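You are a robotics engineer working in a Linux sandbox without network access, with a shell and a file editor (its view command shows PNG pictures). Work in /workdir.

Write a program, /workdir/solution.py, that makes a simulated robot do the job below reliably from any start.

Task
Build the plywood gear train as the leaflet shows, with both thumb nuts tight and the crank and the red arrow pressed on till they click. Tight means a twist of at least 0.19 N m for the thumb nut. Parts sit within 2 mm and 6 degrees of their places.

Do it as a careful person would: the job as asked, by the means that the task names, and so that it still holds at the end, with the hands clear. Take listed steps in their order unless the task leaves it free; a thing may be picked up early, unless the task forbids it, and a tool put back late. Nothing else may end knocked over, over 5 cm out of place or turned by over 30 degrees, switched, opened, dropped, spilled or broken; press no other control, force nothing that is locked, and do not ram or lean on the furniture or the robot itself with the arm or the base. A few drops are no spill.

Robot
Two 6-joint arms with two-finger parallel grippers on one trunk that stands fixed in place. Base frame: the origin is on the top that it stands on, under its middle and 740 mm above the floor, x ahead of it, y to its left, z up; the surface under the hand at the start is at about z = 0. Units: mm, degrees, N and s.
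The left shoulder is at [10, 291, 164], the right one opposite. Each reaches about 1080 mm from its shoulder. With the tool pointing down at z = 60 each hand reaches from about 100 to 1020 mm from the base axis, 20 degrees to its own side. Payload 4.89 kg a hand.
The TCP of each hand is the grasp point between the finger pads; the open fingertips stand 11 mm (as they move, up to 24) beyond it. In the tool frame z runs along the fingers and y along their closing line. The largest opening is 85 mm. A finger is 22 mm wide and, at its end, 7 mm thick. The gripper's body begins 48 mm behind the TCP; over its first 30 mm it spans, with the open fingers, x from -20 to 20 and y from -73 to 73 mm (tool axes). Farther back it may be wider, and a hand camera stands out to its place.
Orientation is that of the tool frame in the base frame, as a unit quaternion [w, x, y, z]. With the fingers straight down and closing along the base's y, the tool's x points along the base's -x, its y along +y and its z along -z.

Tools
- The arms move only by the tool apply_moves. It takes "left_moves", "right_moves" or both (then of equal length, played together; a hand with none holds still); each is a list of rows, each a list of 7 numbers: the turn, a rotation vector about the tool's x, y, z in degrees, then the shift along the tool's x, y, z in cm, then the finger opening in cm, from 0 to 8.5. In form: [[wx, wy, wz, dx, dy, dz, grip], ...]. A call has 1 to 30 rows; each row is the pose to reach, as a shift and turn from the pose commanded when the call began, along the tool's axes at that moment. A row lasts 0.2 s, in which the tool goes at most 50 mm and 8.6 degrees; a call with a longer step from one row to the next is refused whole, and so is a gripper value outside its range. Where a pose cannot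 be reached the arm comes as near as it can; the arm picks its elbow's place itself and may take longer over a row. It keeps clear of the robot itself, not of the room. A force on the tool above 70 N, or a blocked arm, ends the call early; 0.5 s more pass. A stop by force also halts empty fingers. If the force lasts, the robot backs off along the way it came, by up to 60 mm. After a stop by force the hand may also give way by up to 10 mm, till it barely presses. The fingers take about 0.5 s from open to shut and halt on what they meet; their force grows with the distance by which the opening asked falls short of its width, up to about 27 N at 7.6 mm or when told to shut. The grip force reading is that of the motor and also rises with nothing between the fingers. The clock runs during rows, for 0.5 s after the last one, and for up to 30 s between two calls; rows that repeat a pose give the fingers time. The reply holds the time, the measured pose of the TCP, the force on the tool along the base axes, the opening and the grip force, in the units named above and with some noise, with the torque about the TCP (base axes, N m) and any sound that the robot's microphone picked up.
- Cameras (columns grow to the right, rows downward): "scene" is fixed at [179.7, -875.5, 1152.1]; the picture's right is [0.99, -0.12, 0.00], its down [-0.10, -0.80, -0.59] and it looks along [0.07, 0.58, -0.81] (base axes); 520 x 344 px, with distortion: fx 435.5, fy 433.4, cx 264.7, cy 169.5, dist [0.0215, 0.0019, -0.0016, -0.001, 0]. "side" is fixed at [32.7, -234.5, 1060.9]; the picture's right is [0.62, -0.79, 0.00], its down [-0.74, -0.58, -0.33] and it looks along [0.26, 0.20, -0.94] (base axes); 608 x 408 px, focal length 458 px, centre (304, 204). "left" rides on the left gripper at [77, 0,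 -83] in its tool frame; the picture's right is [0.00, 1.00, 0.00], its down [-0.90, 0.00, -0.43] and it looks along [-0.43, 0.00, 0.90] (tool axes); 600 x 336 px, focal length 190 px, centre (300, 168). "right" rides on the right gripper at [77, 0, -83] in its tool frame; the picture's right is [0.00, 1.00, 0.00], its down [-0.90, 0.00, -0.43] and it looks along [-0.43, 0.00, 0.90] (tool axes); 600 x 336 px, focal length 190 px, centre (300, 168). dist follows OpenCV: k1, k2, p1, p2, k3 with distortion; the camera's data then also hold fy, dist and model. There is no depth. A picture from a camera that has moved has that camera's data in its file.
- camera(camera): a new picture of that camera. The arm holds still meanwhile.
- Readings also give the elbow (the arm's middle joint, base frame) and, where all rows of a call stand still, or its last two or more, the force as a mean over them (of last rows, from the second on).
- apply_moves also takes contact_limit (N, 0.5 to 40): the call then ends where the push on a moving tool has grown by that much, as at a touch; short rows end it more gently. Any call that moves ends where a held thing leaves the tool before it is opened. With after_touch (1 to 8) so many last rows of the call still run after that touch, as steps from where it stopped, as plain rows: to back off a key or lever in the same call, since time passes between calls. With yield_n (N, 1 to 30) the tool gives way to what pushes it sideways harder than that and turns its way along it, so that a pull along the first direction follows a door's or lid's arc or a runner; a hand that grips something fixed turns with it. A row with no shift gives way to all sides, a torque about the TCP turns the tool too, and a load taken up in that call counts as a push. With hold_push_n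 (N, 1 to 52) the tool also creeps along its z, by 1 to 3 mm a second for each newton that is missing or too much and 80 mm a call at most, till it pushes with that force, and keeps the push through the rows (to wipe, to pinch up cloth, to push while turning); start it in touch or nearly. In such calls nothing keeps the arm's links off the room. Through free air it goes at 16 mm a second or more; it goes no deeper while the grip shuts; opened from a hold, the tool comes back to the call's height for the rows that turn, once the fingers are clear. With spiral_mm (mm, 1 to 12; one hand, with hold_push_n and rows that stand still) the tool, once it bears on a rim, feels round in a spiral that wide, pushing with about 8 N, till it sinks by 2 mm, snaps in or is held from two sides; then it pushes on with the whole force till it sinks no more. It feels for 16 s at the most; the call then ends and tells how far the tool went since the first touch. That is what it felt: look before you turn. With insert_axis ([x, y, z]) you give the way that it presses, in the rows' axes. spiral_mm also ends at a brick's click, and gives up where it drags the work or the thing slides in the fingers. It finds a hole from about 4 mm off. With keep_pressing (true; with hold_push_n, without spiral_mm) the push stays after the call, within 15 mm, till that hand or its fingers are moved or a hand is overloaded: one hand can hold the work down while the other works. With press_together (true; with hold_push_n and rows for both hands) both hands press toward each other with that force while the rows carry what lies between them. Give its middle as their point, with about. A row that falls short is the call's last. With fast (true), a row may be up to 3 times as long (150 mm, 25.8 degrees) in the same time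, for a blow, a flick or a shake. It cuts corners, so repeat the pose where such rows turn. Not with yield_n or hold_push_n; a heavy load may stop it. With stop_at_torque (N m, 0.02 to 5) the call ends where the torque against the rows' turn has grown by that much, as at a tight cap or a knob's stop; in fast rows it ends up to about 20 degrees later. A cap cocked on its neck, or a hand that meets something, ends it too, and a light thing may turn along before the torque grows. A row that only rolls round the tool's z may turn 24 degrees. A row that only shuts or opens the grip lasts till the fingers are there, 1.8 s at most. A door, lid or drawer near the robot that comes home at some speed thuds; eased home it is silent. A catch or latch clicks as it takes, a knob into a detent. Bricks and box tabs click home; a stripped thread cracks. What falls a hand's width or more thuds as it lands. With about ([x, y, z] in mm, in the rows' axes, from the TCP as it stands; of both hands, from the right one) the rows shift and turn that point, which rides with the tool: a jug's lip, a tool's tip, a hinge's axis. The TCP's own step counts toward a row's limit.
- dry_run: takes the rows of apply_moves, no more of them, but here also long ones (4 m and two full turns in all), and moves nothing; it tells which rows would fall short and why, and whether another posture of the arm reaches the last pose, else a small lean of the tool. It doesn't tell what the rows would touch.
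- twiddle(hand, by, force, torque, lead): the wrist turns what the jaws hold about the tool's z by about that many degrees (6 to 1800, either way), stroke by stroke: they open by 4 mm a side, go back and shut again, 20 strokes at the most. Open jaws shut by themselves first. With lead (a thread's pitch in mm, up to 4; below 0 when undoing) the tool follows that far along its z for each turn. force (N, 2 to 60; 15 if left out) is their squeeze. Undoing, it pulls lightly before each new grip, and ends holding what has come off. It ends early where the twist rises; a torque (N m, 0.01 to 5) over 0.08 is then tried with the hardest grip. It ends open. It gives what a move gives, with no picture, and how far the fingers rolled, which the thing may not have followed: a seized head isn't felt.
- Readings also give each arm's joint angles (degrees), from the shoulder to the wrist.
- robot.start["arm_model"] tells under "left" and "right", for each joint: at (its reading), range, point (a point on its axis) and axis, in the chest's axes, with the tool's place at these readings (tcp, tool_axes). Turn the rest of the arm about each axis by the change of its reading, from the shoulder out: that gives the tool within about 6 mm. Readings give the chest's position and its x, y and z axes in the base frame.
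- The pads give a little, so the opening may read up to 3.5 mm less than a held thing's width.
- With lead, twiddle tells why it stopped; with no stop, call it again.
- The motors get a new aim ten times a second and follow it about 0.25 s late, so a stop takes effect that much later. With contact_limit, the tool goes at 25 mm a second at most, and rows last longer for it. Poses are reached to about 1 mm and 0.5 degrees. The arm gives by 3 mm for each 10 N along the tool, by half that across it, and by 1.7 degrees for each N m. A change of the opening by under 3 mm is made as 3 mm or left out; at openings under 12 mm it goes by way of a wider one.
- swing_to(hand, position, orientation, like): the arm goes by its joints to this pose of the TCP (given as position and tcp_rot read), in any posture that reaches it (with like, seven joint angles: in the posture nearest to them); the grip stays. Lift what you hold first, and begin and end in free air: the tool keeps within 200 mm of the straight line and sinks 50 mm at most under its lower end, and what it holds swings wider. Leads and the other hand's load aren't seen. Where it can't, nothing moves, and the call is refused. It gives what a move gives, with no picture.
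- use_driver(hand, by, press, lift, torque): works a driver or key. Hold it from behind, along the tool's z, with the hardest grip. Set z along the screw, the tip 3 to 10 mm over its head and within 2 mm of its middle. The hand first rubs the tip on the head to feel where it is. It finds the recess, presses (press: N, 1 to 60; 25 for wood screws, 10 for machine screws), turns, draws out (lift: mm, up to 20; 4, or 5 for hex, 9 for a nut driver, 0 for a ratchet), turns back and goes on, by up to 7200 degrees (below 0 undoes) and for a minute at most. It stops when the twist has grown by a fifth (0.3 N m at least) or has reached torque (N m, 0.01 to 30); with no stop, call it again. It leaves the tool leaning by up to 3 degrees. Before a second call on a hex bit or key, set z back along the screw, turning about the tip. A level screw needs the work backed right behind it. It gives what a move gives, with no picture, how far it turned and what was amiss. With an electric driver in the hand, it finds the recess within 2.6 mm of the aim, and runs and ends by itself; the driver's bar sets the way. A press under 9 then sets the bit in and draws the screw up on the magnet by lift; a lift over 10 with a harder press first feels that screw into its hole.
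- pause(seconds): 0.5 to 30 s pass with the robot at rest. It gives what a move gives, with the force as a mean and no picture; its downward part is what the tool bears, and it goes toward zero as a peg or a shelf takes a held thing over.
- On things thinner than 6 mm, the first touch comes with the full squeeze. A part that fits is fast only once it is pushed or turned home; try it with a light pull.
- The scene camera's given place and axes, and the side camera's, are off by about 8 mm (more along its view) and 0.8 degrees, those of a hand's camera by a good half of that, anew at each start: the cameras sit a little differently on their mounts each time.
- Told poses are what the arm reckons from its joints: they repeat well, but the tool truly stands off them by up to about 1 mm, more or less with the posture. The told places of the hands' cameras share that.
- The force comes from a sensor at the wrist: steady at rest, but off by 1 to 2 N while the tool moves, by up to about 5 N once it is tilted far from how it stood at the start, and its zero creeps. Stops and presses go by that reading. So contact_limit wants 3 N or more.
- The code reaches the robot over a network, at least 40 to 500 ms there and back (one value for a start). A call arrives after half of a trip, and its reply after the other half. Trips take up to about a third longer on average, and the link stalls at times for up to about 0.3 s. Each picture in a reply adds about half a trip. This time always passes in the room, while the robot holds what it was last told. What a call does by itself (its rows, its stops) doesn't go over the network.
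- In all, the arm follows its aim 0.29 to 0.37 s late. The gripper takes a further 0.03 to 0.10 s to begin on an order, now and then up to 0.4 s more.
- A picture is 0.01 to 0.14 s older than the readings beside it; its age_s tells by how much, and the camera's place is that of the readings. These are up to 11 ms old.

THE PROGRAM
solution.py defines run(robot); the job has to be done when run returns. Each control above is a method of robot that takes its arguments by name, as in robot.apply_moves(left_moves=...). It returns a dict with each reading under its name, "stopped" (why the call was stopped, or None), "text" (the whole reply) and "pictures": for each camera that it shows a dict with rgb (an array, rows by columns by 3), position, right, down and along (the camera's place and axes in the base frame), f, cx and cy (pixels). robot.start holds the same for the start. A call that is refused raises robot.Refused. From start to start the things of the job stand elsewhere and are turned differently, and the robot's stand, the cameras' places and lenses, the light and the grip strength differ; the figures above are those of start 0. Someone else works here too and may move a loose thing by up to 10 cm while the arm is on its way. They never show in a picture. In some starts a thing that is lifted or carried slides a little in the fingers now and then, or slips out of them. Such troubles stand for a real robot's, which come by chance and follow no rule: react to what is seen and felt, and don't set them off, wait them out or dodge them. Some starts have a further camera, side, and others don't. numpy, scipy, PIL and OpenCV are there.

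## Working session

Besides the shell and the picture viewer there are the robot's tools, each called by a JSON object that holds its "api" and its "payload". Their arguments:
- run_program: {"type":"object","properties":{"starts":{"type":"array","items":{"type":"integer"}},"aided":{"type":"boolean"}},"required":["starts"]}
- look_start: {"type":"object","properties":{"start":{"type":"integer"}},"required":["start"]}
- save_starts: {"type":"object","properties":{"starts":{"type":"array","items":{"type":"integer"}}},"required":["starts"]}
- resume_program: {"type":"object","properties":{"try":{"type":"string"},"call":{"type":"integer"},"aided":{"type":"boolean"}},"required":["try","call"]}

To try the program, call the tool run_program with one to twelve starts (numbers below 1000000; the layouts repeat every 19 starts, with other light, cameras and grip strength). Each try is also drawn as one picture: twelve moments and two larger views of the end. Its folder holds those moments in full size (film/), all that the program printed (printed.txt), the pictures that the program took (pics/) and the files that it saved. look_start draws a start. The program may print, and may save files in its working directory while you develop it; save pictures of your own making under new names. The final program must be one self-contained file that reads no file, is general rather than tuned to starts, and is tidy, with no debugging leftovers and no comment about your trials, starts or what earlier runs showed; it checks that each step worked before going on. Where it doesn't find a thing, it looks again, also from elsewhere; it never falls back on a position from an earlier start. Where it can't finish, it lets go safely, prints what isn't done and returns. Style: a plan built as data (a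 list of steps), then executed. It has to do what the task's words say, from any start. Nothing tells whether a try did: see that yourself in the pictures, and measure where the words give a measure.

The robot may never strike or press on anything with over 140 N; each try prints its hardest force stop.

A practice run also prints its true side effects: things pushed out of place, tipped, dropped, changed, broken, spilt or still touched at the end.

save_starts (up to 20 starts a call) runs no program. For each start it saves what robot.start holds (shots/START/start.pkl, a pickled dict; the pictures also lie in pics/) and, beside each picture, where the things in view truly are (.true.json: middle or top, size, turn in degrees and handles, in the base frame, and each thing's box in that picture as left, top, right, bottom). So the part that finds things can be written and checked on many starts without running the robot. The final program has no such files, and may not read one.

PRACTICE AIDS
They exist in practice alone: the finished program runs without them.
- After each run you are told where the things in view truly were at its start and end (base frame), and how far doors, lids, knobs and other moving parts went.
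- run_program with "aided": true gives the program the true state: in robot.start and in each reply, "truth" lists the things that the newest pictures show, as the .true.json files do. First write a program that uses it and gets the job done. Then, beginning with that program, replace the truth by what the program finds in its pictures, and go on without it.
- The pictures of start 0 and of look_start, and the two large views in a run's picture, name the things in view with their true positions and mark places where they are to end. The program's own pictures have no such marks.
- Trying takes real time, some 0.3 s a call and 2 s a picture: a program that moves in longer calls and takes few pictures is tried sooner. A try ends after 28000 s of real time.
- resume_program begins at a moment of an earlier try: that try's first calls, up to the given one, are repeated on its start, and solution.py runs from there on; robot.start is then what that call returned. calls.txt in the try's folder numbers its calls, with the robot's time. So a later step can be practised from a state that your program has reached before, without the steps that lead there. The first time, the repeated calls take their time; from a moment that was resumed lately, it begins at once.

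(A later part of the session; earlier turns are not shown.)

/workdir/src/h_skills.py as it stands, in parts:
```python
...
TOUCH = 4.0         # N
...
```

```bash
cd /workdir; cat > dev/log.sh <<'E'
#!/bin/sh
# log.sh run [from-pattern] : the log without plain moves
sed -n "/${2:-^wall\|^===}/,\$p" /workdir/runs/$1/log.txt | grep -v '^  #.* w[0-9.]* $' | grep -v '^  File\|^    [a-z~^]\|^ *[~^]*$' | sed 's/; the commanded pose now lies on the row.s line, as far along as the tool got//; s/the force on the tool changed by as much as was asked/TOUCH/; s/; the commanded pose is now the measured one//' | cut -c1-${3:-420}
E
chmod +x dev/log.sh; dev/log.sh 011_start23 | grep -v 'felt False\|^ base sup' | head -90
```

```text
=== step 7 the pillar sleeve on the second post call 265 clock 0
 spot 268 True pillar sleeve c[289.76 -97.09  33.98] yaw 109.9 tilt 180.0 ~err[-0.2 -0.1 -0. ] yaw 27 tilt 0
 move right direct lean 0/0 worth 2.31 open 34 goal [322.34  34.8   56.5 ] tilt 180
 load 278 sup 0.3 d [-0.13 -0.04  0.05] [ 0.01 -0.36  0.  ] pillar sleeve c[322.03  34.74 126.09] yaw -152.4 tilt 179.5 ~err[ 0.  -0.3  0.1] yaw 124 tilt 0
 load 281 sup 0.3 d [ 0.18 -0.19  0.05] [ 0.   -0.18 -0.  ] pillar sleeve c[322.07  34.39  97.64] yaw -152.3 tilt 179.9 ~err[ 0.1 -0.6 -0.4] yaw 124 tilt 0
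 done 0.3341750265855555 local [ 0.02 -0.04 -0.37] spin 0.0 pillar sleeve c[321.8   33.98  37.56] yaw -152.4 tilt 180.0 ~err[-0.2 -0.  -0.4] yaw 108 tilt 0
=== step 8 the bridge plate on the sleeves call 287 clock 502.4
 spot 290 True bridge plate c[ 367.84 -152.45   27.88] yaw 89.1 tilt 0.0 ~err[-0.2 -0.5 -0.1] yaw -91 tilt 0
 move right direct lean 0/0 worth 2.26 open 38 goal [326.52 145.79  55.92] tilt 0
 load 300 sup 0.6 d [-0.12 -0.21  0.1 ] [ 0.    0.29 -0.08] bridge plate c[326.96 145.46 110.07] yaw 87.9 tilt 0.6 ~err[-0.   0.5 -0.9] yaw -92 tilt 0
 load 303 sup 0.61 d [-0.11  0.04  0.1 ] [ 0.    0.08 -0.03] bridge plate c[326.77 146.82  99.17] yaw 87.4 tilt 0.5 ~err[-0.2  0.8 -0.8] yaw -93 tilt 0
 done 0.6854563945004589 local [ 0.01 -0.03 -0.47] spin -0.1 bridge plate c[326.39 146.26  58.37] yaw 87.5 tilt 0.0 ~err[ 0.4  0.3 -0.6] yaw -93 tilt 0
=== step 9 the thumb nut tight on the first post call 309 clock 532.9
 spot 312 True thumb nut c[ 199.77 -172.12    5.94] yaw -175.7 tilt 0.0 ~err[-0.2 -0.1 -0.1] yaw 50 tilt 0
 move right direct lean 0/1 worth 1.56 open 42 goal [331.12 258.14  61.81] tilt 0
 load 322 sup 0.39 d [ 0.35 -0.15 -0.05] [-0.   -0.43  0.02] thumb nut c[330.59 258.38 113.6 ] yaw 87.7 tilt 0.2 ~err[ 0.6 -0.6 -0.4] yaw -47 tilt 0
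 load 325 sup 0.35 d [-0.09 -0.01 -0.  ] [ 0.   -0.35 -0.02] thumb nut c[330.61 258.78  85.5 ] yaw 87.7 tilt 0.5 ~err[-0.4 -0.2 -0.5] yaw -47 tilt 0
  #326 561s  r5 contact=4.0 p[330.9 258.4  94.6] F[0.3 0.1 0.8] T[-0.04 -0.03 -0.01] w25.2 stopped in row 5 (right hand): TOUCH
   felt True miss [-0.31 -0.22  5.63] [-0.03  0.02 -0.24] h 67.40
  #327 604s twiddle r0 hand=right by=720 torque=0.25 lead=1.0 p[331.  258.6  92.2] F[ 0.1 -0.2  0.2] T[ 0.01  0.02 -0.03] w38.4 fingers rolled: 720.0 | strokes: 5
  #330 655s twiddle r0 hand=right by=720 torque=0.25 lead=1.0 p[330.7 258.4  90.7] F[ 0.1 -0.1  0.2] T[-0.02  0.04 -0.02] w38.4 fingers rolled: 720.0 | strokes: 5
  #333 707s twiddle r0 hand=right by=720 torque=0.25 lead=1.0 p[330.2 258.2  88.4] F[ 0.1 -0.4  0.1] T[ 0.04  0.04 -0.04] w38.4 fingers rolled: 720.0 | strokes: 5
 done 0.3631573264699875 local [-1.07  0.02  2.35] spin 0.1 thumb nut c[330.09 258.85  70.33] yaw 87.1 tilt 0.0 ~err[0.1 0.8 2.3] yaw -46 tilt 0
=== step 10 the thumb nut tight on the second post call 339 clock 711.9
 spot 342 True thumb nut c[ 321.76 -327.17    5.96] yaw -126.1 tilt 0.0 ~err[-0.2 -0.2 -0. ] yaw -65 tilt 0
 move right direct lean 0/2 worth 1.85 open 42 goal [322.17  34.15  61.95] tilt 0
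 load 352 sup 0.4 d [-0.17 -0.21  0.06] [-0.    0.42  0.01] thumb nut c[322.28  33.63 113.46] yaw -92.1 tilt 0.4 ~err[-0.7 -0.4 -0.5] yaw -31 tilt 0
 load 355 sup 0.35 d [-0.26  0.    0.09] [-0.    0.24 -0.11] thumb nut c[322.03  32.5   84.98] yaw -92.0 tilt 0.3 ~err[ 0.  -0.5 -0. ] yaw -31 tilt 0
  #356 739s  r5 contact=4.0 p[322.2  33.2  99.6] F[-0.7 -0.3 -0.2] T[ 0.1  -0.03 -0.02] w26.0 stopped in row 4 (right hand): TOUCH
   felt True miss [-0.02 -0.08 10.86] [-0.25  0.3  -0.11] h 72.28
  #357 788s twiddle r0 hand=right by=720 torque=0.25 lead=1.0 p[321.8  34.9  97.4] F[0.  0.4 0. ] T[-0.08  0.01 -0.03] w39.3 fingers rolled: 720.0 | strokes: 5
  #360 841s twiddle r0 hand=right by=720 torque=0.25 lead=1.0 p[321.2  34.1  95.3] F[ 0.  -0.3  0. ] T[ 0.    0.   -0.04] w38.4 fingers rolled: 720.0 | strokes: 5
  #363 892s twiddle r0 hand=right by=720 torque=0.25 lead=1.0 p[320.5  34.1  92.9] F[0.1 0.1 0.1] T[-0.03  0.04 -0.03] w38.4 fingers rolled: 720.0 | strokes: 5
  #366 914s twiddle r0 hand=right by=720 torque=0.25 lead=1.0 p[320.1  34.6  93. ] F[-0.4  0.   0. ] T[-0.05 -0.05 -0.03] w38.4 fingers rolled: 8.0 | strokes: 2 | stopped: the twist at the wrist rose to the torque asked for
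 done 0.33525572782420854 local [8.17 0.81 8.16] spin 0.4 thumb nut c[319.32  29.24  76.63] yaw -91.1 tilt 0.3 ~err[-0.7 -4.8  8.6] yaw -38 tilt 0
=== step 11 the crank on the drive pinion call 372 clock 919.3
 spot 375 True crank c[ 291.54 -163.05   26.76] yaw -101.3 tilt 0.0 ~err[ 0.5 -0.  -0.2] yaw -103 tilt 0
 move right direct lean 0/5 worth 1.42 open 38 goal [327.2  211.64  79.6 ] tilt 0
 load 385 sup 0.38 d [ 0.18 -0.35  0.04] [0.01 0.35 1.02] crank c[317.44 218.07 114.62] yaw -97.3 tilt 0.8 ~err[ 0.4  0.1 -0.4] yaw -97 tilt 1
 load 388 sup 0.4 d [-0.03  0.01  0.06] [0.01 0.16 0.14] crank c[318.65 220.07 105.88] yaw -93.0 tilt 0.3 ~err[ 0.7  0.1 -1.1] yaw -93 tilt 0
  #389 946s  r5 contact=4.0 p[329.5 221.2 117.4] F[ 0.3 -0.5  1. ] T[ 0.04  0.07 -0.03] w21.6 stopped in row 3 (right hand): TOUCH
   felt True miss [ 0.05 -3.75 13.31] [-0.15  0.47  0.33] h 90.71
TROUBLE in attempt : the right hand did not arrive (out of reach)
TROUBLE in attempt : the right hand did not arrive (out of reach)
 spot 401 True crank c[262.42 249.1   10.73] yaw -166.2 tilt 0.0 ~err[-0.6 -0.9 -0.3] yaw -167 tilt 0
 spot 404 True crank c[262.31 249.05  10.69] yaw -166.0 tilt 0.0 ~err[-0.7 -0.9 -0.3] yaw -167 tilt 0
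 spot 407 True crank c[262.31 249.15  10.68] yaw -166.1 tilt 0.0 ~err[-0.7 -0.8 -0.3] yaw -167 tilt 0
 spot 410 True crank c[262.34 249.13  10.68] yaw -166.1 tilt 0.0 ~err[-0.7 -0.9 -0.3] yaw -167 tilt 0
 spot 413 True crank c[262.38 249.16  10.68] yaw -166.2 tilt 0.0 ~err[-0.6 -0.8 -0.3] yaw -167 tilt 0
TROUBLE in attempt : neither hand can take the crank where it lies
 spot 416 True crank c[262.49 249.22  10.72] yaw -166.7 tilt 0.0 ~err[-0.5 -0.8 -0.3] yaw -167 tilt 0
TROUBLE in attempt : neither hand can take the crank where it lies
TROUBLE in carry_out : neither hand can take the crank where it lies
Traceback (most recent call last):
<run_path>.Trouble: neither hand can take the crank where it lies
END clock 988.5 cpu 8
```

```bash
cd /workdir && ls -la . src dev runs && wc -l src/*.py && cat src/a_geometry.py src/b_shapes.py
```

```text
.:
total 132
drwxr-xr-x  9 agent agent  4096 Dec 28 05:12 .
drwxr-xr-x 22 root  root   4096 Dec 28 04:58 ..
drwxr-xr-x  2 agent agent  4096 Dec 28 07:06 dev
drwxr-xr-x  2 agent agent  4096 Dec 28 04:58 pics
drwxr-xr-x 36 agent agent  4096 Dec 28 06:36 runs
drwxr-xr-x 21 agent agent  4096 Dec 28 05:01 shots
-rw-r--r--  1 agent agent 97176 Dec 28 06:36 solution.py
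drwxr-xr-x  2 agent agent  4096 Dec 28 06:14 src
drwxr-xr-x  3 agent agent  4096 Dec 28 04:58 start0
drwxr-xr-x  2 agent agent  4096 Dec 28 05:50 v

dev:
total 1976
drwxr-xr-x 2 agent agent    4096 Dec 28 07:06 .
drwxr-xr-x 9 agent agent    4096 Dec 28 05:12 ..
-rw-r--r-- 1 agent agent     365 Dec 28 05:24 build.py
-rw-r--r-- 1 agent agent     542 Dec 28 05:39 c1.py
-rw-r--r-- 1 agent agent     744 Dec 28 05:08 c2.py
-rw-r--r-- 1 agent agent    2096 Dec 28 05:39 c3.py
-rw-r--r-- 1 agent agent    1533 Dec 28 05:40 c4.py
-rw-r--r-- 1 agent agent     658 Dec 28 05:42 c5.py
-rw-r--r-- 1 agent agent    2312 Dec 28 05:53 c6.py
-rw-r--r-- 1 agent agent     911 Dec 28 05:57 c7.py
-rw-r--r-- 1 agent agent     584 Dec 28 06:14 c8.py
-rw-r--r-- 1 agent agent    1041 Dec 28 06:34 c9.py
-rw-r--r-- 1 agent agent 1822674 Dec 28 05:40 colours.pkl
-rw-r--r-- 1 agent agent     704 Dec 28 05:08 crops.py
-rw-r--r-- 1 agent agent    1030 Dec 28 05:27 d1.py
-rw-r--r-- 1 agent agent    3187 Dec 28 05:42 data.py
-rw-r--r-- 1 agent agent    2380 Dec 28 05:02 ex_base.py
-rw-r--r-- 1 agent agent     494 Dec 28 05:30 f1.py
-rw-r--r-- 1 agent agent    1418 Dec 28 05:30 fake.py
-rw-r--r-- 1 agent agent    1116 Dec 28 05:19 k1.py
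-rw-r--r-- 1 agent agent     801 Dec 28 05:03 leaf.py
-rwxr-xr-x 1 agent agent     425 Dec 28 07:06 log.sh
-rw-r--r-- 1 agent agent    2381 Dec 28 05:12 m1.py
-rw-r--r-- 1 agent agent    1840 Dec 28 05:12 m2.py
-rw-r--r-- 1 agent agent    4674 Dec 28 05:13 m3.py
-rw-r--r-- 1 agent agent    1113 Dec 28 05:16 m4.py
-rw-r--r-- 1 agent agent     738 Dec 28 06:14 mk.py
-rw-r--r-- 1 agent agent     820 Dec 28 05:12 mounts.pkl
-rw-r--r-- 1 agent agent    2877 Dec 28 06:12 p1.py
-rw-r--r-- 1 agent agent   35272 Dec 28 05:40 poses.pkl
-rw-r--r-- 1 agent agent    1011 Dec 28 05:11 r1.py
-rw-r--r-- 1 agent agent    2504 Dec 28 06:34 rv.py
-rw-r--r-- 1 agent agent    5528 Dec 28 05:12 shape0.py
-rw-r--r-- 1 agent agent    6985 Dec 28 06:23 spy.py
-rw-r--r-- 1 agent agent    2415 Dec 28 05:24 t1.py
-rw-r--r-- 1 agent agent    4517 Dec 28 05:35 t2.py
-rw-r--r-- 1 agent agent     735 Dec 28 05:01 truths.py
-rw-r--r-- 1 agent agent     281 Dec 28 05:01 up.py

runs:
total 144
drwxr-xr-x 36 agent agent 4096 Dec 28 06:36 .
drwxr-xr-x  9 agent agent 4096 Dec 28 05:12 ..
drwxr-xr-x  3 agent agent 4096 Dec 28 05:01 002_start5
drwxr-xr-x  4 agent agent 4096 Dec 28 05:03 003_start0
drwxr-xr-x  4 agent agent 4096 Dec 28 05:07 004_start0
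drwxr-xr-x  4 agent agent 4096 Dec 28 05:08 004_start10
drwxr-xr-x  4 agent agent 4096 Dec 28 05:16 005_start10
drwxr-xr-x  4 agent agent 4096 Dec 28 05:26 006_start0
drwxr-xr-x  4 agent agent 4096 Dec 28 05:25 006_start14
drwxr-xr-x  4 agent agent 4096 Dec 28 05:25 006_start4
drwxr-xr-x  4 agent agent 4096 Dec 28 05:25 006_start5
drwxr-xr-x  4 agent agent 4096 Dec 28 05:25 006_start6
drwxr-xr-x  4 agent agent 4096 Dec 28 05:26 006_start7
drwxr-xr-x  4 agent agent 4096 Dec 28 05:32 007_start19
drwxr-xr-x  4 agent agent 4096 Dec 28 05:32 007_start20
drwxr-xr-x  4 agent agent 4096 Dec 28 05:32 007_start21
drwxr-xr-x  4 agent agent 4096 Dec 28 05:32 007_start22
drwxr-xr-x  4 agent agent 4096 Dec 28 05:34 007_start23
drwxr-xr-x  4 agent agent 4096 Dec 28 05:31 007_start24
drwxr-xr-x  4 agent agent 4096 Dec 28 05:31 007_start25
drwxr-xr-x  4 agent agent 4096 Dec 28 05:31 007_start26
drwxr-xr-x  4 agent agent 4096 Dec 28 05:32 007_start27
drwxr-xr-x  4 agent agent 4096 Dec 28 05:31 007_start28
drwxr-xr-x  4 agent agent 4096 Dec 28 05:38 008_start19
drwxr-xr-x  4 agent agent 4096 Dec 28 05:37 008_start20
drwxr-xr-x  4 agent agent 4096 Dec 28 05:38 008_start22
drwxr-xr-x  4 agent agent 4096 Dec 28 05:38 008_start24
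drwxr-xr-x  4 agent agent 4096 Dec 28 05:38 008_start25
drwxr-xr-x  4 agent agent 4096 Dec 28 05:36 008_start26
drwxr-xr-x  4 agent agent 4096 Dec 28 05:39 008_start28
drwxr-xr-x  4 agent agent 4096 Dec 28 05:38 008_start30
drwxr-xr-x  4 agent agent 4096 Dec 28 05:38 008_start31
drwxr-xr-x  4 agent agent 4096 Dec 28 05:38 008_start34
drwxr-xr-x  4 agent agent 4096 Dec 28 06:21 009_start23
drwxr-xr-x  4 agent agent 4096 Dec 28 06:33 010_start23
drwxr-xr-x  4 agent agent 4096 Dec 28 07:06 011_start23

src:
total 112
drwxr-xr-x 2 agent agent  4096 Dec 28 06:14 .
drwxr-xr-x 9 agent agent  4096 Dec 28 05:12 ..
-rw-r--r-- 1 agent agent  4600 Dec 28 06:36 a_geometry.py
-rw-r--r-- 1 agent agent 15668 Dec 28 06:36 b_shapes.py
-rw-r--r-- 1 agent agent  8808 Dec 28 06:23 c_arm.py
-rw-r--r-- 1 agent agent 11533 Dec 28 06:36 d_vision.py
-rw-r--r-- 1 agent agent 10397 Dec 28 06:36 d_vision2.py
-rw-r--r-- 1 agent agent  7224 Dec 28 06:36 e_rig.py
-rw-r--r-- 1 agent agent  8506 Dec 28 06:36 f_bench.py
-rw-r--r-- 1 agent agent 10787 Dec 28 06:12 g_grasps.py
-rw-r--r-- 1 agent agent  7211 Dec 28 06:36 h_skills.py
-rw-r--r-- 1 agent agent  1600 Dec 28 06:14 i_plan.py
  156 src/a_geometry.py
  335 src/b_shapes.py
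  165 src/c_arm.py
  217 src/d_vision.py
  181 src/d_vision2.py
  151 src/e_rig.py
  184 src/f_bench.py
  202 src/g_grasps.py
  172 src/h_skills.py
   30 src/i_plan.py
 1793 total
import functools
import itertools
import math
from dataclasses import dataclass

import cv2
import numpy as np
from scipy.spatial.transform import Rotation

# ----------------------------------------------------------------------------
# Geometry. Lengths are in mm, angles in degrees, poses are 4 x 4 matrices.
# ----------------------------------------------------------------------------

X, Y, Z = np.eye(3)


def unit(v):
    v = np.asarray(v, float)
    return v / (np.linalg.norm(v, axis=-1, keepdims=True) + 1e-12)


def norm(v):
    return float(np.linalg.norm(v))


def wrap(angle, period=360.0):
    return (angle + period / 2) % period - period / 2


def heading(v):
    return math.degrees(math.atan2(v[1], v[0]))


def toward(angle):
    return np.array([math.cos(math.radians(angle)), math.sin(math.radians(angle)), 0.0])


def between(a, b):
    return math.degrees(math.acos(np.clip(unit(a) @ unit(b), -1, 1)))


def shift(*offset):
    pose = np.eye(4)
    pose[:3, 3] = np.ravel(offset)
    return pose


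def turn(vector):
    """The pose turned by a rotation vector."""
    pose = np.eye(4)
    pose[:3, :3] = cv2.Rodrigues(np.radians(np.asarray(vector, float)))[0]
    return pose


def turn_of(pose):
    return Rotation.from_matrix(pose[:3, :3]).as_rotvec(degrees=True)


def about(point, vector):
    return shift(point) @ turn(vector) @ shift(-np.asarray(point))


def nudge(six):
    """A pose from three shifts and a rotation vector."""
    pose = turn(six[3:])
    pose[:3, 3] = six[:3]
    return pose


def flat(x, y, z, yaw):
    return nudge([x, y, z, 0, 0, yaw])


def frame(x, y, z, origin):
    pose = np.eye(4)
    pose[:3] = np.column_stack([x, y, z, origin])
    return pose


def inverse(pose):
    back = np.eye(4)
    back[:3, :3] = pose[:3, :3].T
    back[:3, 3] = -pose[:3, :3].T @ pose[:3, 3]
    return back


def apply(pose, points):
    return np.asarray(points, float) @ pose[:3, :3].T + pose[:3, 3]


def yaw_of(pose):
    return heading(pose[:3, 0])


def tilt_of(pose):
    return between(pose[:3, 2], Z)


def off_level(pose):
    """The tilt from upright or from upside down."""
    return abs(wrap(tilt_of(pose), 180))


def aligning(a, b):
    """The rotation vector of the shortest turn from direction a to direction b."""
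    axis = np.cross(a, b)
    if norm(axis) < 1e-6:
        axis = np.cross(a, X if abs(a[0]) < 0.9 else Y)
    return unit(axis) * between(a, b)


@dataclass
class Solid:
    """A box, or a cylinder along z, given by its middle pose and its half sizes."""
    pose: np.ndarray
    half: np.ndarray
    round: bool = False

    def moved(self, pose):
        return Solid(pose @ self.pose, self.half, self.round)

    def distance(self, points):
        x, y, z = (np.abs(points @ axis - self.pose[:3, 3] @ axis) for axis in self.pose[:3, :3].T)
        beyond = [np.sqrt(x * x + y * y) - self.half[0]] if self.round else [x - self.half[0], y - self.half[1]]
        beyond.append(z - self.half[2])
        outside = np.sqrt(sum(np.maximum(part, 0) ** 2 for part in beyond))
        return outside + np.minimum(functools.reduce(np.maximum, beyond), 0)

    def corners(self, grow):
        """Points whose hull is the solid, grown a little, in its own frame."""
        ring = [toward(a)[:2] for a in range(0, 360, 30)] if self.round else itertools.product((-1, 1), repeat=2)
        return np.array([(x, y, z) for x, y in ring for z in (-1, 1)]) * (self.half + grow)

    def hides(self, eye, points, grow):
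        """Which points lie behind this solid, seen from the eye."""
        origin = (eye - self.pose[:3, 3]) @ self.pose[:3, :3]
        ray = (points - eye) @ self.pose[:3, :3] + 1e-9
        half = self.half + grow
        a, b = (-half - origin) / ray, (half - origin) / ray
        enter, leave = np.minimum(a, b).max(1), np.maximum(a, b).min(1)
        if self.round:
            square = (ray[:, :2] ** 2).sum(1)
            middle = -(ray[:, :2] @ origin[:2]) / square
            chord = middle ** 2 - (origin[:2] @ origin[:2] - half[0] ** 2) / square
            reach = np.where(chord > 0, np.sqrt(np.abs(chord)), -1.0)
            enter, leave = np.maximum(enter, middle - reach), np.minimum(leave, middle + reach)
        return (enter < leave) & (enter < 1) & (leave > 0)


def box(x0, x1, y0, y1, z0, z1):
    low, high = np.array([x0, y0, z0], float), np.array([x1, y1, z1], float)
    return Solid(shift((low + high) / 2), np.abs(high - low) / 2)


def cylinder(radius, z0, z1, x=0.0, y=0.0):
    return Solid(shift(x, y, (z0 + z1) / 2), np.array([radius, radius, (z1 - z0) / 2], float), True)


# ----------------------------------------------------------------------------
# The kit. A part's frame lies on its underside, on its axis; the base's x runs
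# away from the end that its white arrow points to.
# ----------------------------------------------------------------------------

PLATE_TOP = 20.0
WASHER_TOP = 21.8
BRIDGE_SEAT = 56.0
NUT_SEAT = 62.0
SHOULDER = 79.8
SQUARE_TOP = 90.8
BOARD_TOP = 16.0
CRADLE_TOP = 25.0
AXLES = (-63.9, -21.3, 21.3, 63.9)
AXLE_TOPS = (46.0, 62.0, 62.0, 58.5)
POSTS = (-111.9, 111.9)
POST_TOP = 74.0
PAINTS = {      # log(red / green) and log(blue / green) of a pale and a deep shade, and the spread round them
    "red": ((0.62, -0.1), (1.3, -0.2), 0.22), "blue": ((-0.3, 0.3), (-0.6, 0.6), 0.2),
    "yellow": ((0.08, -0.7), (0.27, -1.3), 0.22), "brass": ((-0.03, -0.47), (0.22, -1.1), 0.23),
    "green": ((-0.38, -0.33), (-0.55, -0.5), 0.12), "brown": ((0.28, -0.25), (0.42, -0.48), 0.11),
    "wood": ((0.01, -0.15), (0.16, -0.32), 0.1), "black": ((-0.04, -0.02), (0.03, 0), 0.15),
    "white": ((0, 0), (0.05, -0.08), 0.1), "grey": ((0, 0), (0.01, -0.01), 0.09),
    "paper": ((0.02, -0.04), (0.2, -0.3), 0.14), "mat": ((-0.18, -0.08), (-0.31, -0.14), 0.09),
}


def circle(radius, x=0.0, y=0.0, corners=24):
    angle = np.arange(corners) * 2 * np.pi / corners
    return np.column_stack([x + radius * np.cos(angle), y + radius * np.sin(angle)])


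def oblong(hx, hy, corner=0.0):
    return np.array([(sx * (hx - corner), sy * (hy - corner)) + corner * toward(start + a)[:2]
                     for sx, sy, start in ((1, 1, 0), (-1, 1, 90), (-1, -1, 180), (1, -1, 270))
                     for a in ((0, 30, 60, 90) if corner else (0,))])


def cog(teeth, flank, phase):
    """A wheel's outline; the flank lists (radius, half width) from a tooth's root to its tip."""
    tooth = [(r, -w) for r, w in flank] + flank[::-1]
    return np.array([r * toward(phase + k * 360 / teeth + math.degrees(math.asin(w / r)))[:2]
                     for k in range(teeth) for r, w in tooth])


SMALL_WHEEL = cog(10, [(11.4, 2.2), (15.0, 2.2), (17.5, 0.65)], 0)
BIG_WHEEL = cog(18, [(23.3, 2.65), (27.0, 2.15), (29.45, 0.68)], 10)


def cosines(eyes, points, normals):
    """How squarely each eye looks at each point's face."""
    squares = (eyes ** 2).sum(1)[:, None] - 2 * eyes @ points.T + (points ** 2).sum(1)
    return (eyes @ normals.T - (points * normals).sum(1)) / np.sqrt(squares + 1e-6)


class Shape:
    """What a camera can see of a thing: sharp edges, round walls, painted spots, and its bulk."""

    def __init__(self, spacing=2.0):
        self.spacing = spacing
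        self.edges = np.zeros((0, 13))
        self.walls = np.zeros((0, 5))
        self.spots = {}
        self.solids = []

    def line(self, a, b, face, other):
        """An edge, seen where one of the two faces that meet at it is."""
        a, b = np.asarray(a, float), np.asarray(b, float)
        count = max(1, round(norm(b - a) / self.spacing))
        rows = [np.r_[a + (b - a) * (k + 0.5) / count, unit(b - a), face, other, norm(b - a) / count]
                for k in range(count)]
        self.edges = np.vstack([self.edges, rows])

    def rim(self, outline, z, face=Z, walled=False, closed=True):
        corners = np.column_stack([outline, np.full(len(outline), z)])
        for a, b in zip(corners, np.roll(corners, -1, 0) if closed else corners[1:]):
            self.line(a, b, face, np.cross(unit(b - a), Z) if walled else face)

    def wall(self, radius, z0, z1, x=0.0, y=0.0):
        """A round wall, whose outline depends on the eye."""
        count = max(2, round((z1 - z0) / self.spacing))
        rows = [(x, y, z0 + (z1 - z0) * (k + 0.5) / count, radius, (z1 - z0) / count) for k in range(count)]
        self.walls = np.vstack([self.walls, rows])

    def paint(self, colour, points, normals, area):
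        rows = np.column_stack([points, np.broadcast_to(normals, np.shape(points)),
                                np.full(len(points), area / len(points))])
        self.spots[colour] = np.vstack([self.spots.get(colour, np.zeros((0, 7))), rows])

    def paint_ring(self, colour, inner, outer, z, face=Z, y=0.0):
        k = np.arange(24)
        radius = np.sqrt(inner ** 2 + (outer ** 2 - inner ** 2) * (k + 0.5) / len(k))
        points = np.column_stack([radius * np.cos(2.4 * k), y + radius * np.sin(2.4 * k), np.full(len(k), z)])
        self.paint(colour, points, face, np.pi * (outer ** 2 - inner ** 2))

    def paint_wall(self, colour, radius, z0, z1, y=0.0):
        k = np.arange(24)
        normals = np.column_stack([np.cos(2.4 * k), np.sin(2.4 * k), np.zeros(len(k))])
        points = normals * radius + np.outer(z0 + (z1 - z0) * (k + 0.5) / len(k), Z) + y * Y
        self.paint(colour, points, normals, 2 * np.pi * radius * (z1 - z0))

    def paint_patch(self, colour, xs, ys, z, face=Z):
        points = [(x, y, z) for x in np.linspace(*xs) for y in np.linspace(*ys)]
        self.paint(colour, np.array(points), face, (xs[1] - xs[0]) * (ys[1] - ys[0]))

    def drum(self, colour, radius, height, hole, chamfer=0.0):
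        self.wall(radius, chamfer, height - chamfer)
        self.paint_wall(colour, radius, 0, height)
        self.solids.append(cylinder(radius, 0, height))
        for z, face in ((0, -Z), (height, Z)):
            self.rim(circle(radius), z - chamfer * face[2], face, walled=True)
            self.rim(hole, z, face)
            self.paint_ring(colour, norm(hole[0]), radius, z, face)

    def wheel(self, colour, outline, z0, covered=3.5):
        radii = np.hypot(*outline.T)
        self.solids.append(cylinder(radii.max(), z0, z0 + 6))
        for z, face, inner in ((z0, -Z, 3.5), (z0 + 6, Z, covered)):
            self.rim(outline, z, face)
            self.paint_ring(colour, inner, radii.min() + 1.5, z, face)

    def shaft(self, shoulder, foot):
        top = shoulder + 11
        self.wall(7, foot, shoulder - 1.4)
        self.paint_wall("wood", 7, foot, shoulder)
        self.rim(circle(7, corners=16), shoulder - 1.4, walled=True)
        self.rim(oblong(3.1, 3.95), top)
        for sx, sy in itertools.product((-1, 1), repeat=2):
            self.line((4 * sx, 3.95 * sy, shoulder), (4 * sx, 3.95 * sy, top - 1), sx * X, sy * Y)
        self.solids += [cylinder(7, foot, shoulder - 1), box(-4, 4, -4, 4, shoulder - 1, top - 0.5)]

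    def outline(self, eyes, step=1):
        """For each eye in the shape's frame: edge points, their directions and their seen lengths."""
        edges = self.edges[::step]
        points, along = (np.broadcast_to(edges[:, k:k + 3], (len(eyes), len(edges), 3)) for k in (0, 3))
        facing = np.maximum(*(cosines(eyes, edges[:, :3], edges[:, k:k + 3]) for k in (6, 9)))
        parts = [(points, along, (facing > 0.12) * edges[:, 12] * step)]
        offset = eyes[:, None, :2] - self.walls[:, :2]
        radius, far = self.walls[:, 3], np.linalg.norm(offset, axis=2) + 1e-6
        for side in (-1, 1):
            angle = np.arctan2(offset[..., 1], offset[..., 0]) + side * np.arccos(np.minimum(1, radius / far))
            points = self.walls[:, :3] + radius[:, None] * np.stack([np.cos(angle), np.sin(angle), 0 * angle], 2)
            parts.append((points, np.broadcast_to(Z, points.shape), (far > 2 * radius) * self.walls[:, 4]))
        return [np.concatenate(column, 1) for column in zip(*parts)]

    def hull(self):
        """Points on the outside of the bulk."""
        points = []
        for solid in self.solids:
            hx, hy, hz = solid.half
            ring = circle(hx, corners=16) if solid.round else [
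                (x, y) for x in np.linspace(-hx, hx, 2 + int(hx / 6)) for y in (-hy, hy)]
            levels = np.linspace(-hz, hz, 2 + int(hz / 8))
            points.append(apply(solid.pose, [(x, y, z) for x, y in ring for z in levels]))
        return np.vstack(points)


def ring_shape(colour, radius, height, chamfer=0.0):
    shape = Shape()
    shape.drum(colour, radius, height, circle(3.55, corners=10), chamfer)
    return shape


def shaft_gear_shape(colour, outline, shoulder):
    shape = Shape(2.5)
    shape.wheel(colour, outline, 0, covered=7.5)
    shape.rim(circle(3.2, corners=10), 0, -Z)
    shape.shaft(shoulder, 6)
    return shape


def square_shape():
    """The end of a shaft, from its shoulder up."""
    shape = Shape(1.2)
    shape.shaft(0, -8)
    return shape


def double_gear_shape():
    shape = Shape(3.0)
    shape.wheel("wood", BIG_WHEEL, 0, covered=17)
    shape.wheel("yellow", SMALL_WHEEL, 9)
    shape.spots["yellow"] = shape.spots["yellow"][shape.spots["yellow"][:, 5] > 0]
    shape.rim(circle(3.1, corners=10), 0, -Z)
    shape.rim(circle(3.1, corners=10), 15)
    return shape


def pointer_shape(colour, outline):
    """A hub with a square hole and a flat arm that points along -y."""
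    shape = Shape()
    shape.drum(colour, 11, 12, oblong(4, 4))
    shape.edges = shape.edges[(shape.edges[:, 2] > 0) | (shape.edges[:, 1] > outline[0][1] + 0.5)]
    for z, face in ((0, -Z), (6, Z)):
        shape.rim(np.array(outline, float), z, face, walled=True, closed=False)
        shape.paint_patch(colour, (-3, 3, 2), (-27, -12, 5), z, face)
    return shape


def arrow_shape():
    shape = pointer_shape("red", [(-4, -10.2), (-4, -20), (-8, -20), (0, -33.2), (8, -20), (4, -20), (4, -10.2)])
    shape.solids += [box(-4, 4, -29, -10, 0, 6), box(-7, 7, -23, -20, 0, 6), box(-1, 1, -33, -29, 0, 6)]
    return shape


def crank_shape():
    shape = pointer_shape("brown", [(-6, -9.2), (-6, -24.6), (-7, -28), (-5, -33), (0, -35),
                                    (5, -33), (7, -28), (6, -24.6), (6, -9.2)])
    shape.wall(6, 6, 21, y=-28)
    shape.rim(circle(6, y=-28, corners=14), 21, walled=True)
    shape.paint_ring("brown", 0, 6, 22, y=-28)
    shape.paint_wall("brown", 6, 6, 22, y=-28)
    shape.solids += [box(-6, 6, -34, -10, 0, 6), cylinder(6, 6, 21.5, y=-28)]
    return shape


def bridge_shape():
    shape = Shape(3.5)
    bosses = (POSTS[0], AXLES[0], AXLES[3], POSTS[1])
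    side = [POSTS[0] * X + 14 * toward(a) for a in np.linspace(180, 308, 9)]
    for x in bosses[1:3]:
        side += [x * X + 14 * toward(a) for a in np.linspace(232, 308, 6)]
    side += [POSTS[1] * X + 14 * toward(a) for a in np.linspace(232, 360, 9)[:-1]]
    outline = np.vstack([side, -np.array(side)])[:, :2]
    for z, face in ((0, -Z), (6, Z)):
        shape.rim(outline, z, face)
        shape.paint_patch("wood", (-120, 120, 17), (-9, 9, 2), z, face)
        for x in AXLES + POSTS:
            shape.rim(circle(7.3 if x in bosses[1:3] else 3.2, x, corners=10), z, face)
    shape.solids += [box(-126, 126, -11, 11, 0, 6)] + [cylinder(14, 0, 6, x) for x in bosses]
    return shape


def base_shape():
    shape = Shape(4.0)
    shape.rim(oblong(133, 45, 8), PLATE_TOP)
    shape.solids.append(box(-133, 133, -45, 45, 0, PLATE_TOP))
    shape.paint_patch("brown", (-126, 126, 12), (-24, 38, 4), PLATE_TOP)
    shape.paint_patch("white", (-78, -46, 5), (-36, -34, 2), PLATE_TOP)
    shape.spacing = 2.5
    shape.rim(np.array([(-85.3, -35), (-71.3, -41.5), (-71.3, -37.5), (-43.8, -37.5),
                        (-43.8, -32.5), (-71.3, -32.5), (-71.3, -28.5)]), PLATE_TOP)
    for x in AXLES:
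        shape.rim(circle(6.95, x, corners=16), WASHER_TOP)
    shape.spacing = 4.0
    for x, top in zip(AXLES + POSTS, AXLE_TOPS + (POST_TOP, POST_TOP)):
        shape.wall(2.9, WASHER_TOP + 2, top - 2, x)
        shape.solids.append(cylinder(3, PLATE_TOP, top, x))
    return shape


def board_shape(hx, hy, cradle=False):
    shape = Shape(8.0)
    shape.rim(oblong(hx, hy, 6), BOARD_TOP)
    shape.paint_patch("grey", (8 - hx, hx - 8, 8), (8 - hy, hy - 8, 6), BOARD_TOP)
    shape.solids.append(box(-hx, hx, -hy, hy, 0, BOARD_TOP))
    if cradle:
        shape.solids += [box(x - 4, x + 4, 45, 79, BOARD_TOP, CRADLE_TOP + 4) for x in (-39, 39)]
    return shape


def leaflet_shape():
    """The sheet leans back along y from its lower edge, on a stand."""
    shape = Shape(10.0)
    lean = shift(0, 0, 5) @ turn([60.2, 0, 0])
    corners = apply(lean, [(-210, 0, 0), (210, 0, 0), (210, 297, 0), (-210, 297, 0)])
    for a, b in zip(corners, np.roll(corners, -1, 0)):
        shape.line(a, b, lean[:3, 2], lean[:3, 2])
    spots = [(x, y, 0) for x in np.linspace(-200, 200, 12) for y in (8, 30, 100)]
    shape.paint("paper", apply(lean, spots), Z, 400 * 50)
    around = [(x, -10, 0) for x in np.linspace(-200, 200, 12)]
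    around += [(x, y, 0) for x in (-250, -235, -220, 220, 235, 250) for y in (5, 15)]
    shape.paint("mat", np.array(around), Z, 400 * 50)
    shape.solids += [box(-210, 210, 0, 297, -4, 0).moved(lean), box(-150, 150, 70, 193, 0, 130)]
    return shape


@dataclass(eq=False)
class Kind:
    """A kind of thing: its shape, its symmetry and where the fingers take it."""
    name: str
    shape: Shape
    period: float = 360.0       # it looks the same after this turn about z; 0 if it is round
    reversible: bool = False    # it is the same upside down
    width: float = 0.0          # across the grip
    zone: tuple = (0.0, 0.0)    # the heights at which the pads may bear
    closings: tuple = tuple(range(0, 360, 15))
    yaws: tuple = ()            # of a thing that only ever stands upright, from and to

    def __post_init__(self):
        self.hull = self.shape.hull()
        self.height = self.hull[:, 2].max()
        self.middle = (self.hull.min(0) + self.hull.max(0)) / 2
        self.radius = np.linalg.norm(self.hull - self.middle, axis=1).max()
        self.colour = next(colour for colour in PAINTS if colour in self.shape.spots)
        spots = self.shape.spots[self.colour]
        self.patch = spots[:, :3]
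        self.patch_height = np.average(spots[:, 2], weights=spots[:, 6] * (0.3 + spots[:, 5]).clip(0))
        self.patch_size = 0.55 * math.sqrt(spots[:, 6] @ (0.15 + 0.85 * spots[:, 5]).clip(0))
        flips = [np.eye(4), about(self.height / 2 * Z, 180 * X)][:1 + self.reversible]
        self.twins = np.array([turn(spin * Z) @ flip for flip in flips for spin in np.arange(0, 360, self.period or 15)])


@dataclass(eq=False)
class Thing:
    """A thing on the table."""
    kind: Kind
    pose: np.ndarray

    @property
    def middle(self):
        return apply(self.pose, self.kind.middle)

    def solids(self):
        return [solid.moved(self.pose) for solid in self.kind.shape.solids]


BASE = Kind("base", base_shape(), yaws=(0, 360))
LEAFLET = Kind("leaflet", leaflet_shape(), yaws=(-115, -65))
GEAR_BOARD = Kind("gear board", board_shape(125, 90), 180, yaws=(0, 180))
BRIDGE_BOARD = Kind("bridge board", board_shape(135, 90, cradle=True), 180, yaws=(0, 180))
SHORT_SPACER = Kind("short spacer", ring_shape("green", 10, 9), 0, True, 20, (0, 9))
TALL_SPACER = Kind("tall spacer", ring_shape("white", 10, 18), 0, True, 20, (0, 18))
SLEEVE = Kind("pillar sleeve", ring_shape("black", 9, 36), 0, True, 18, (0, 36))
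NUT = Kind("thumb nut", ring_shape("brass", 12.7, 12, chamfer=0.9), 0, True, 25.5, (1, 11))
PINION = Kind("drive pinion", shaft_gear_shape("yellow", SMALL_WHEEL, 58), 180, False, 14, (8, 56))
OUTPUT_GEAR = Kind("output gear", shaft_gear_shape("blue", BIG_WHEEL, 40), 180, False, 14, (8, 38))
DOUBLE_GEAR = Kind("double gear", double_gear_shape(), 180, False, 33.7, (9, 15), tuple(range(18, 360, 36)))
BRIDGE = Kind("bridge plate", bridge_shape(), 180, True, 22.2, (0, 6), (90, 270))
CRANK = Kind("crank", crank_shape(), 360, False, 22, (0, 12))
ARROW = Kind("arrow", arrow_shape(), 360, False, 22, (0, 12))
SQUARE = Kind("square", square_shape())
TOOTH = {PINION: 36, OUTPUT_GEAR: 20}       # the turn from tooth to tooth of the gears that end in a square
```

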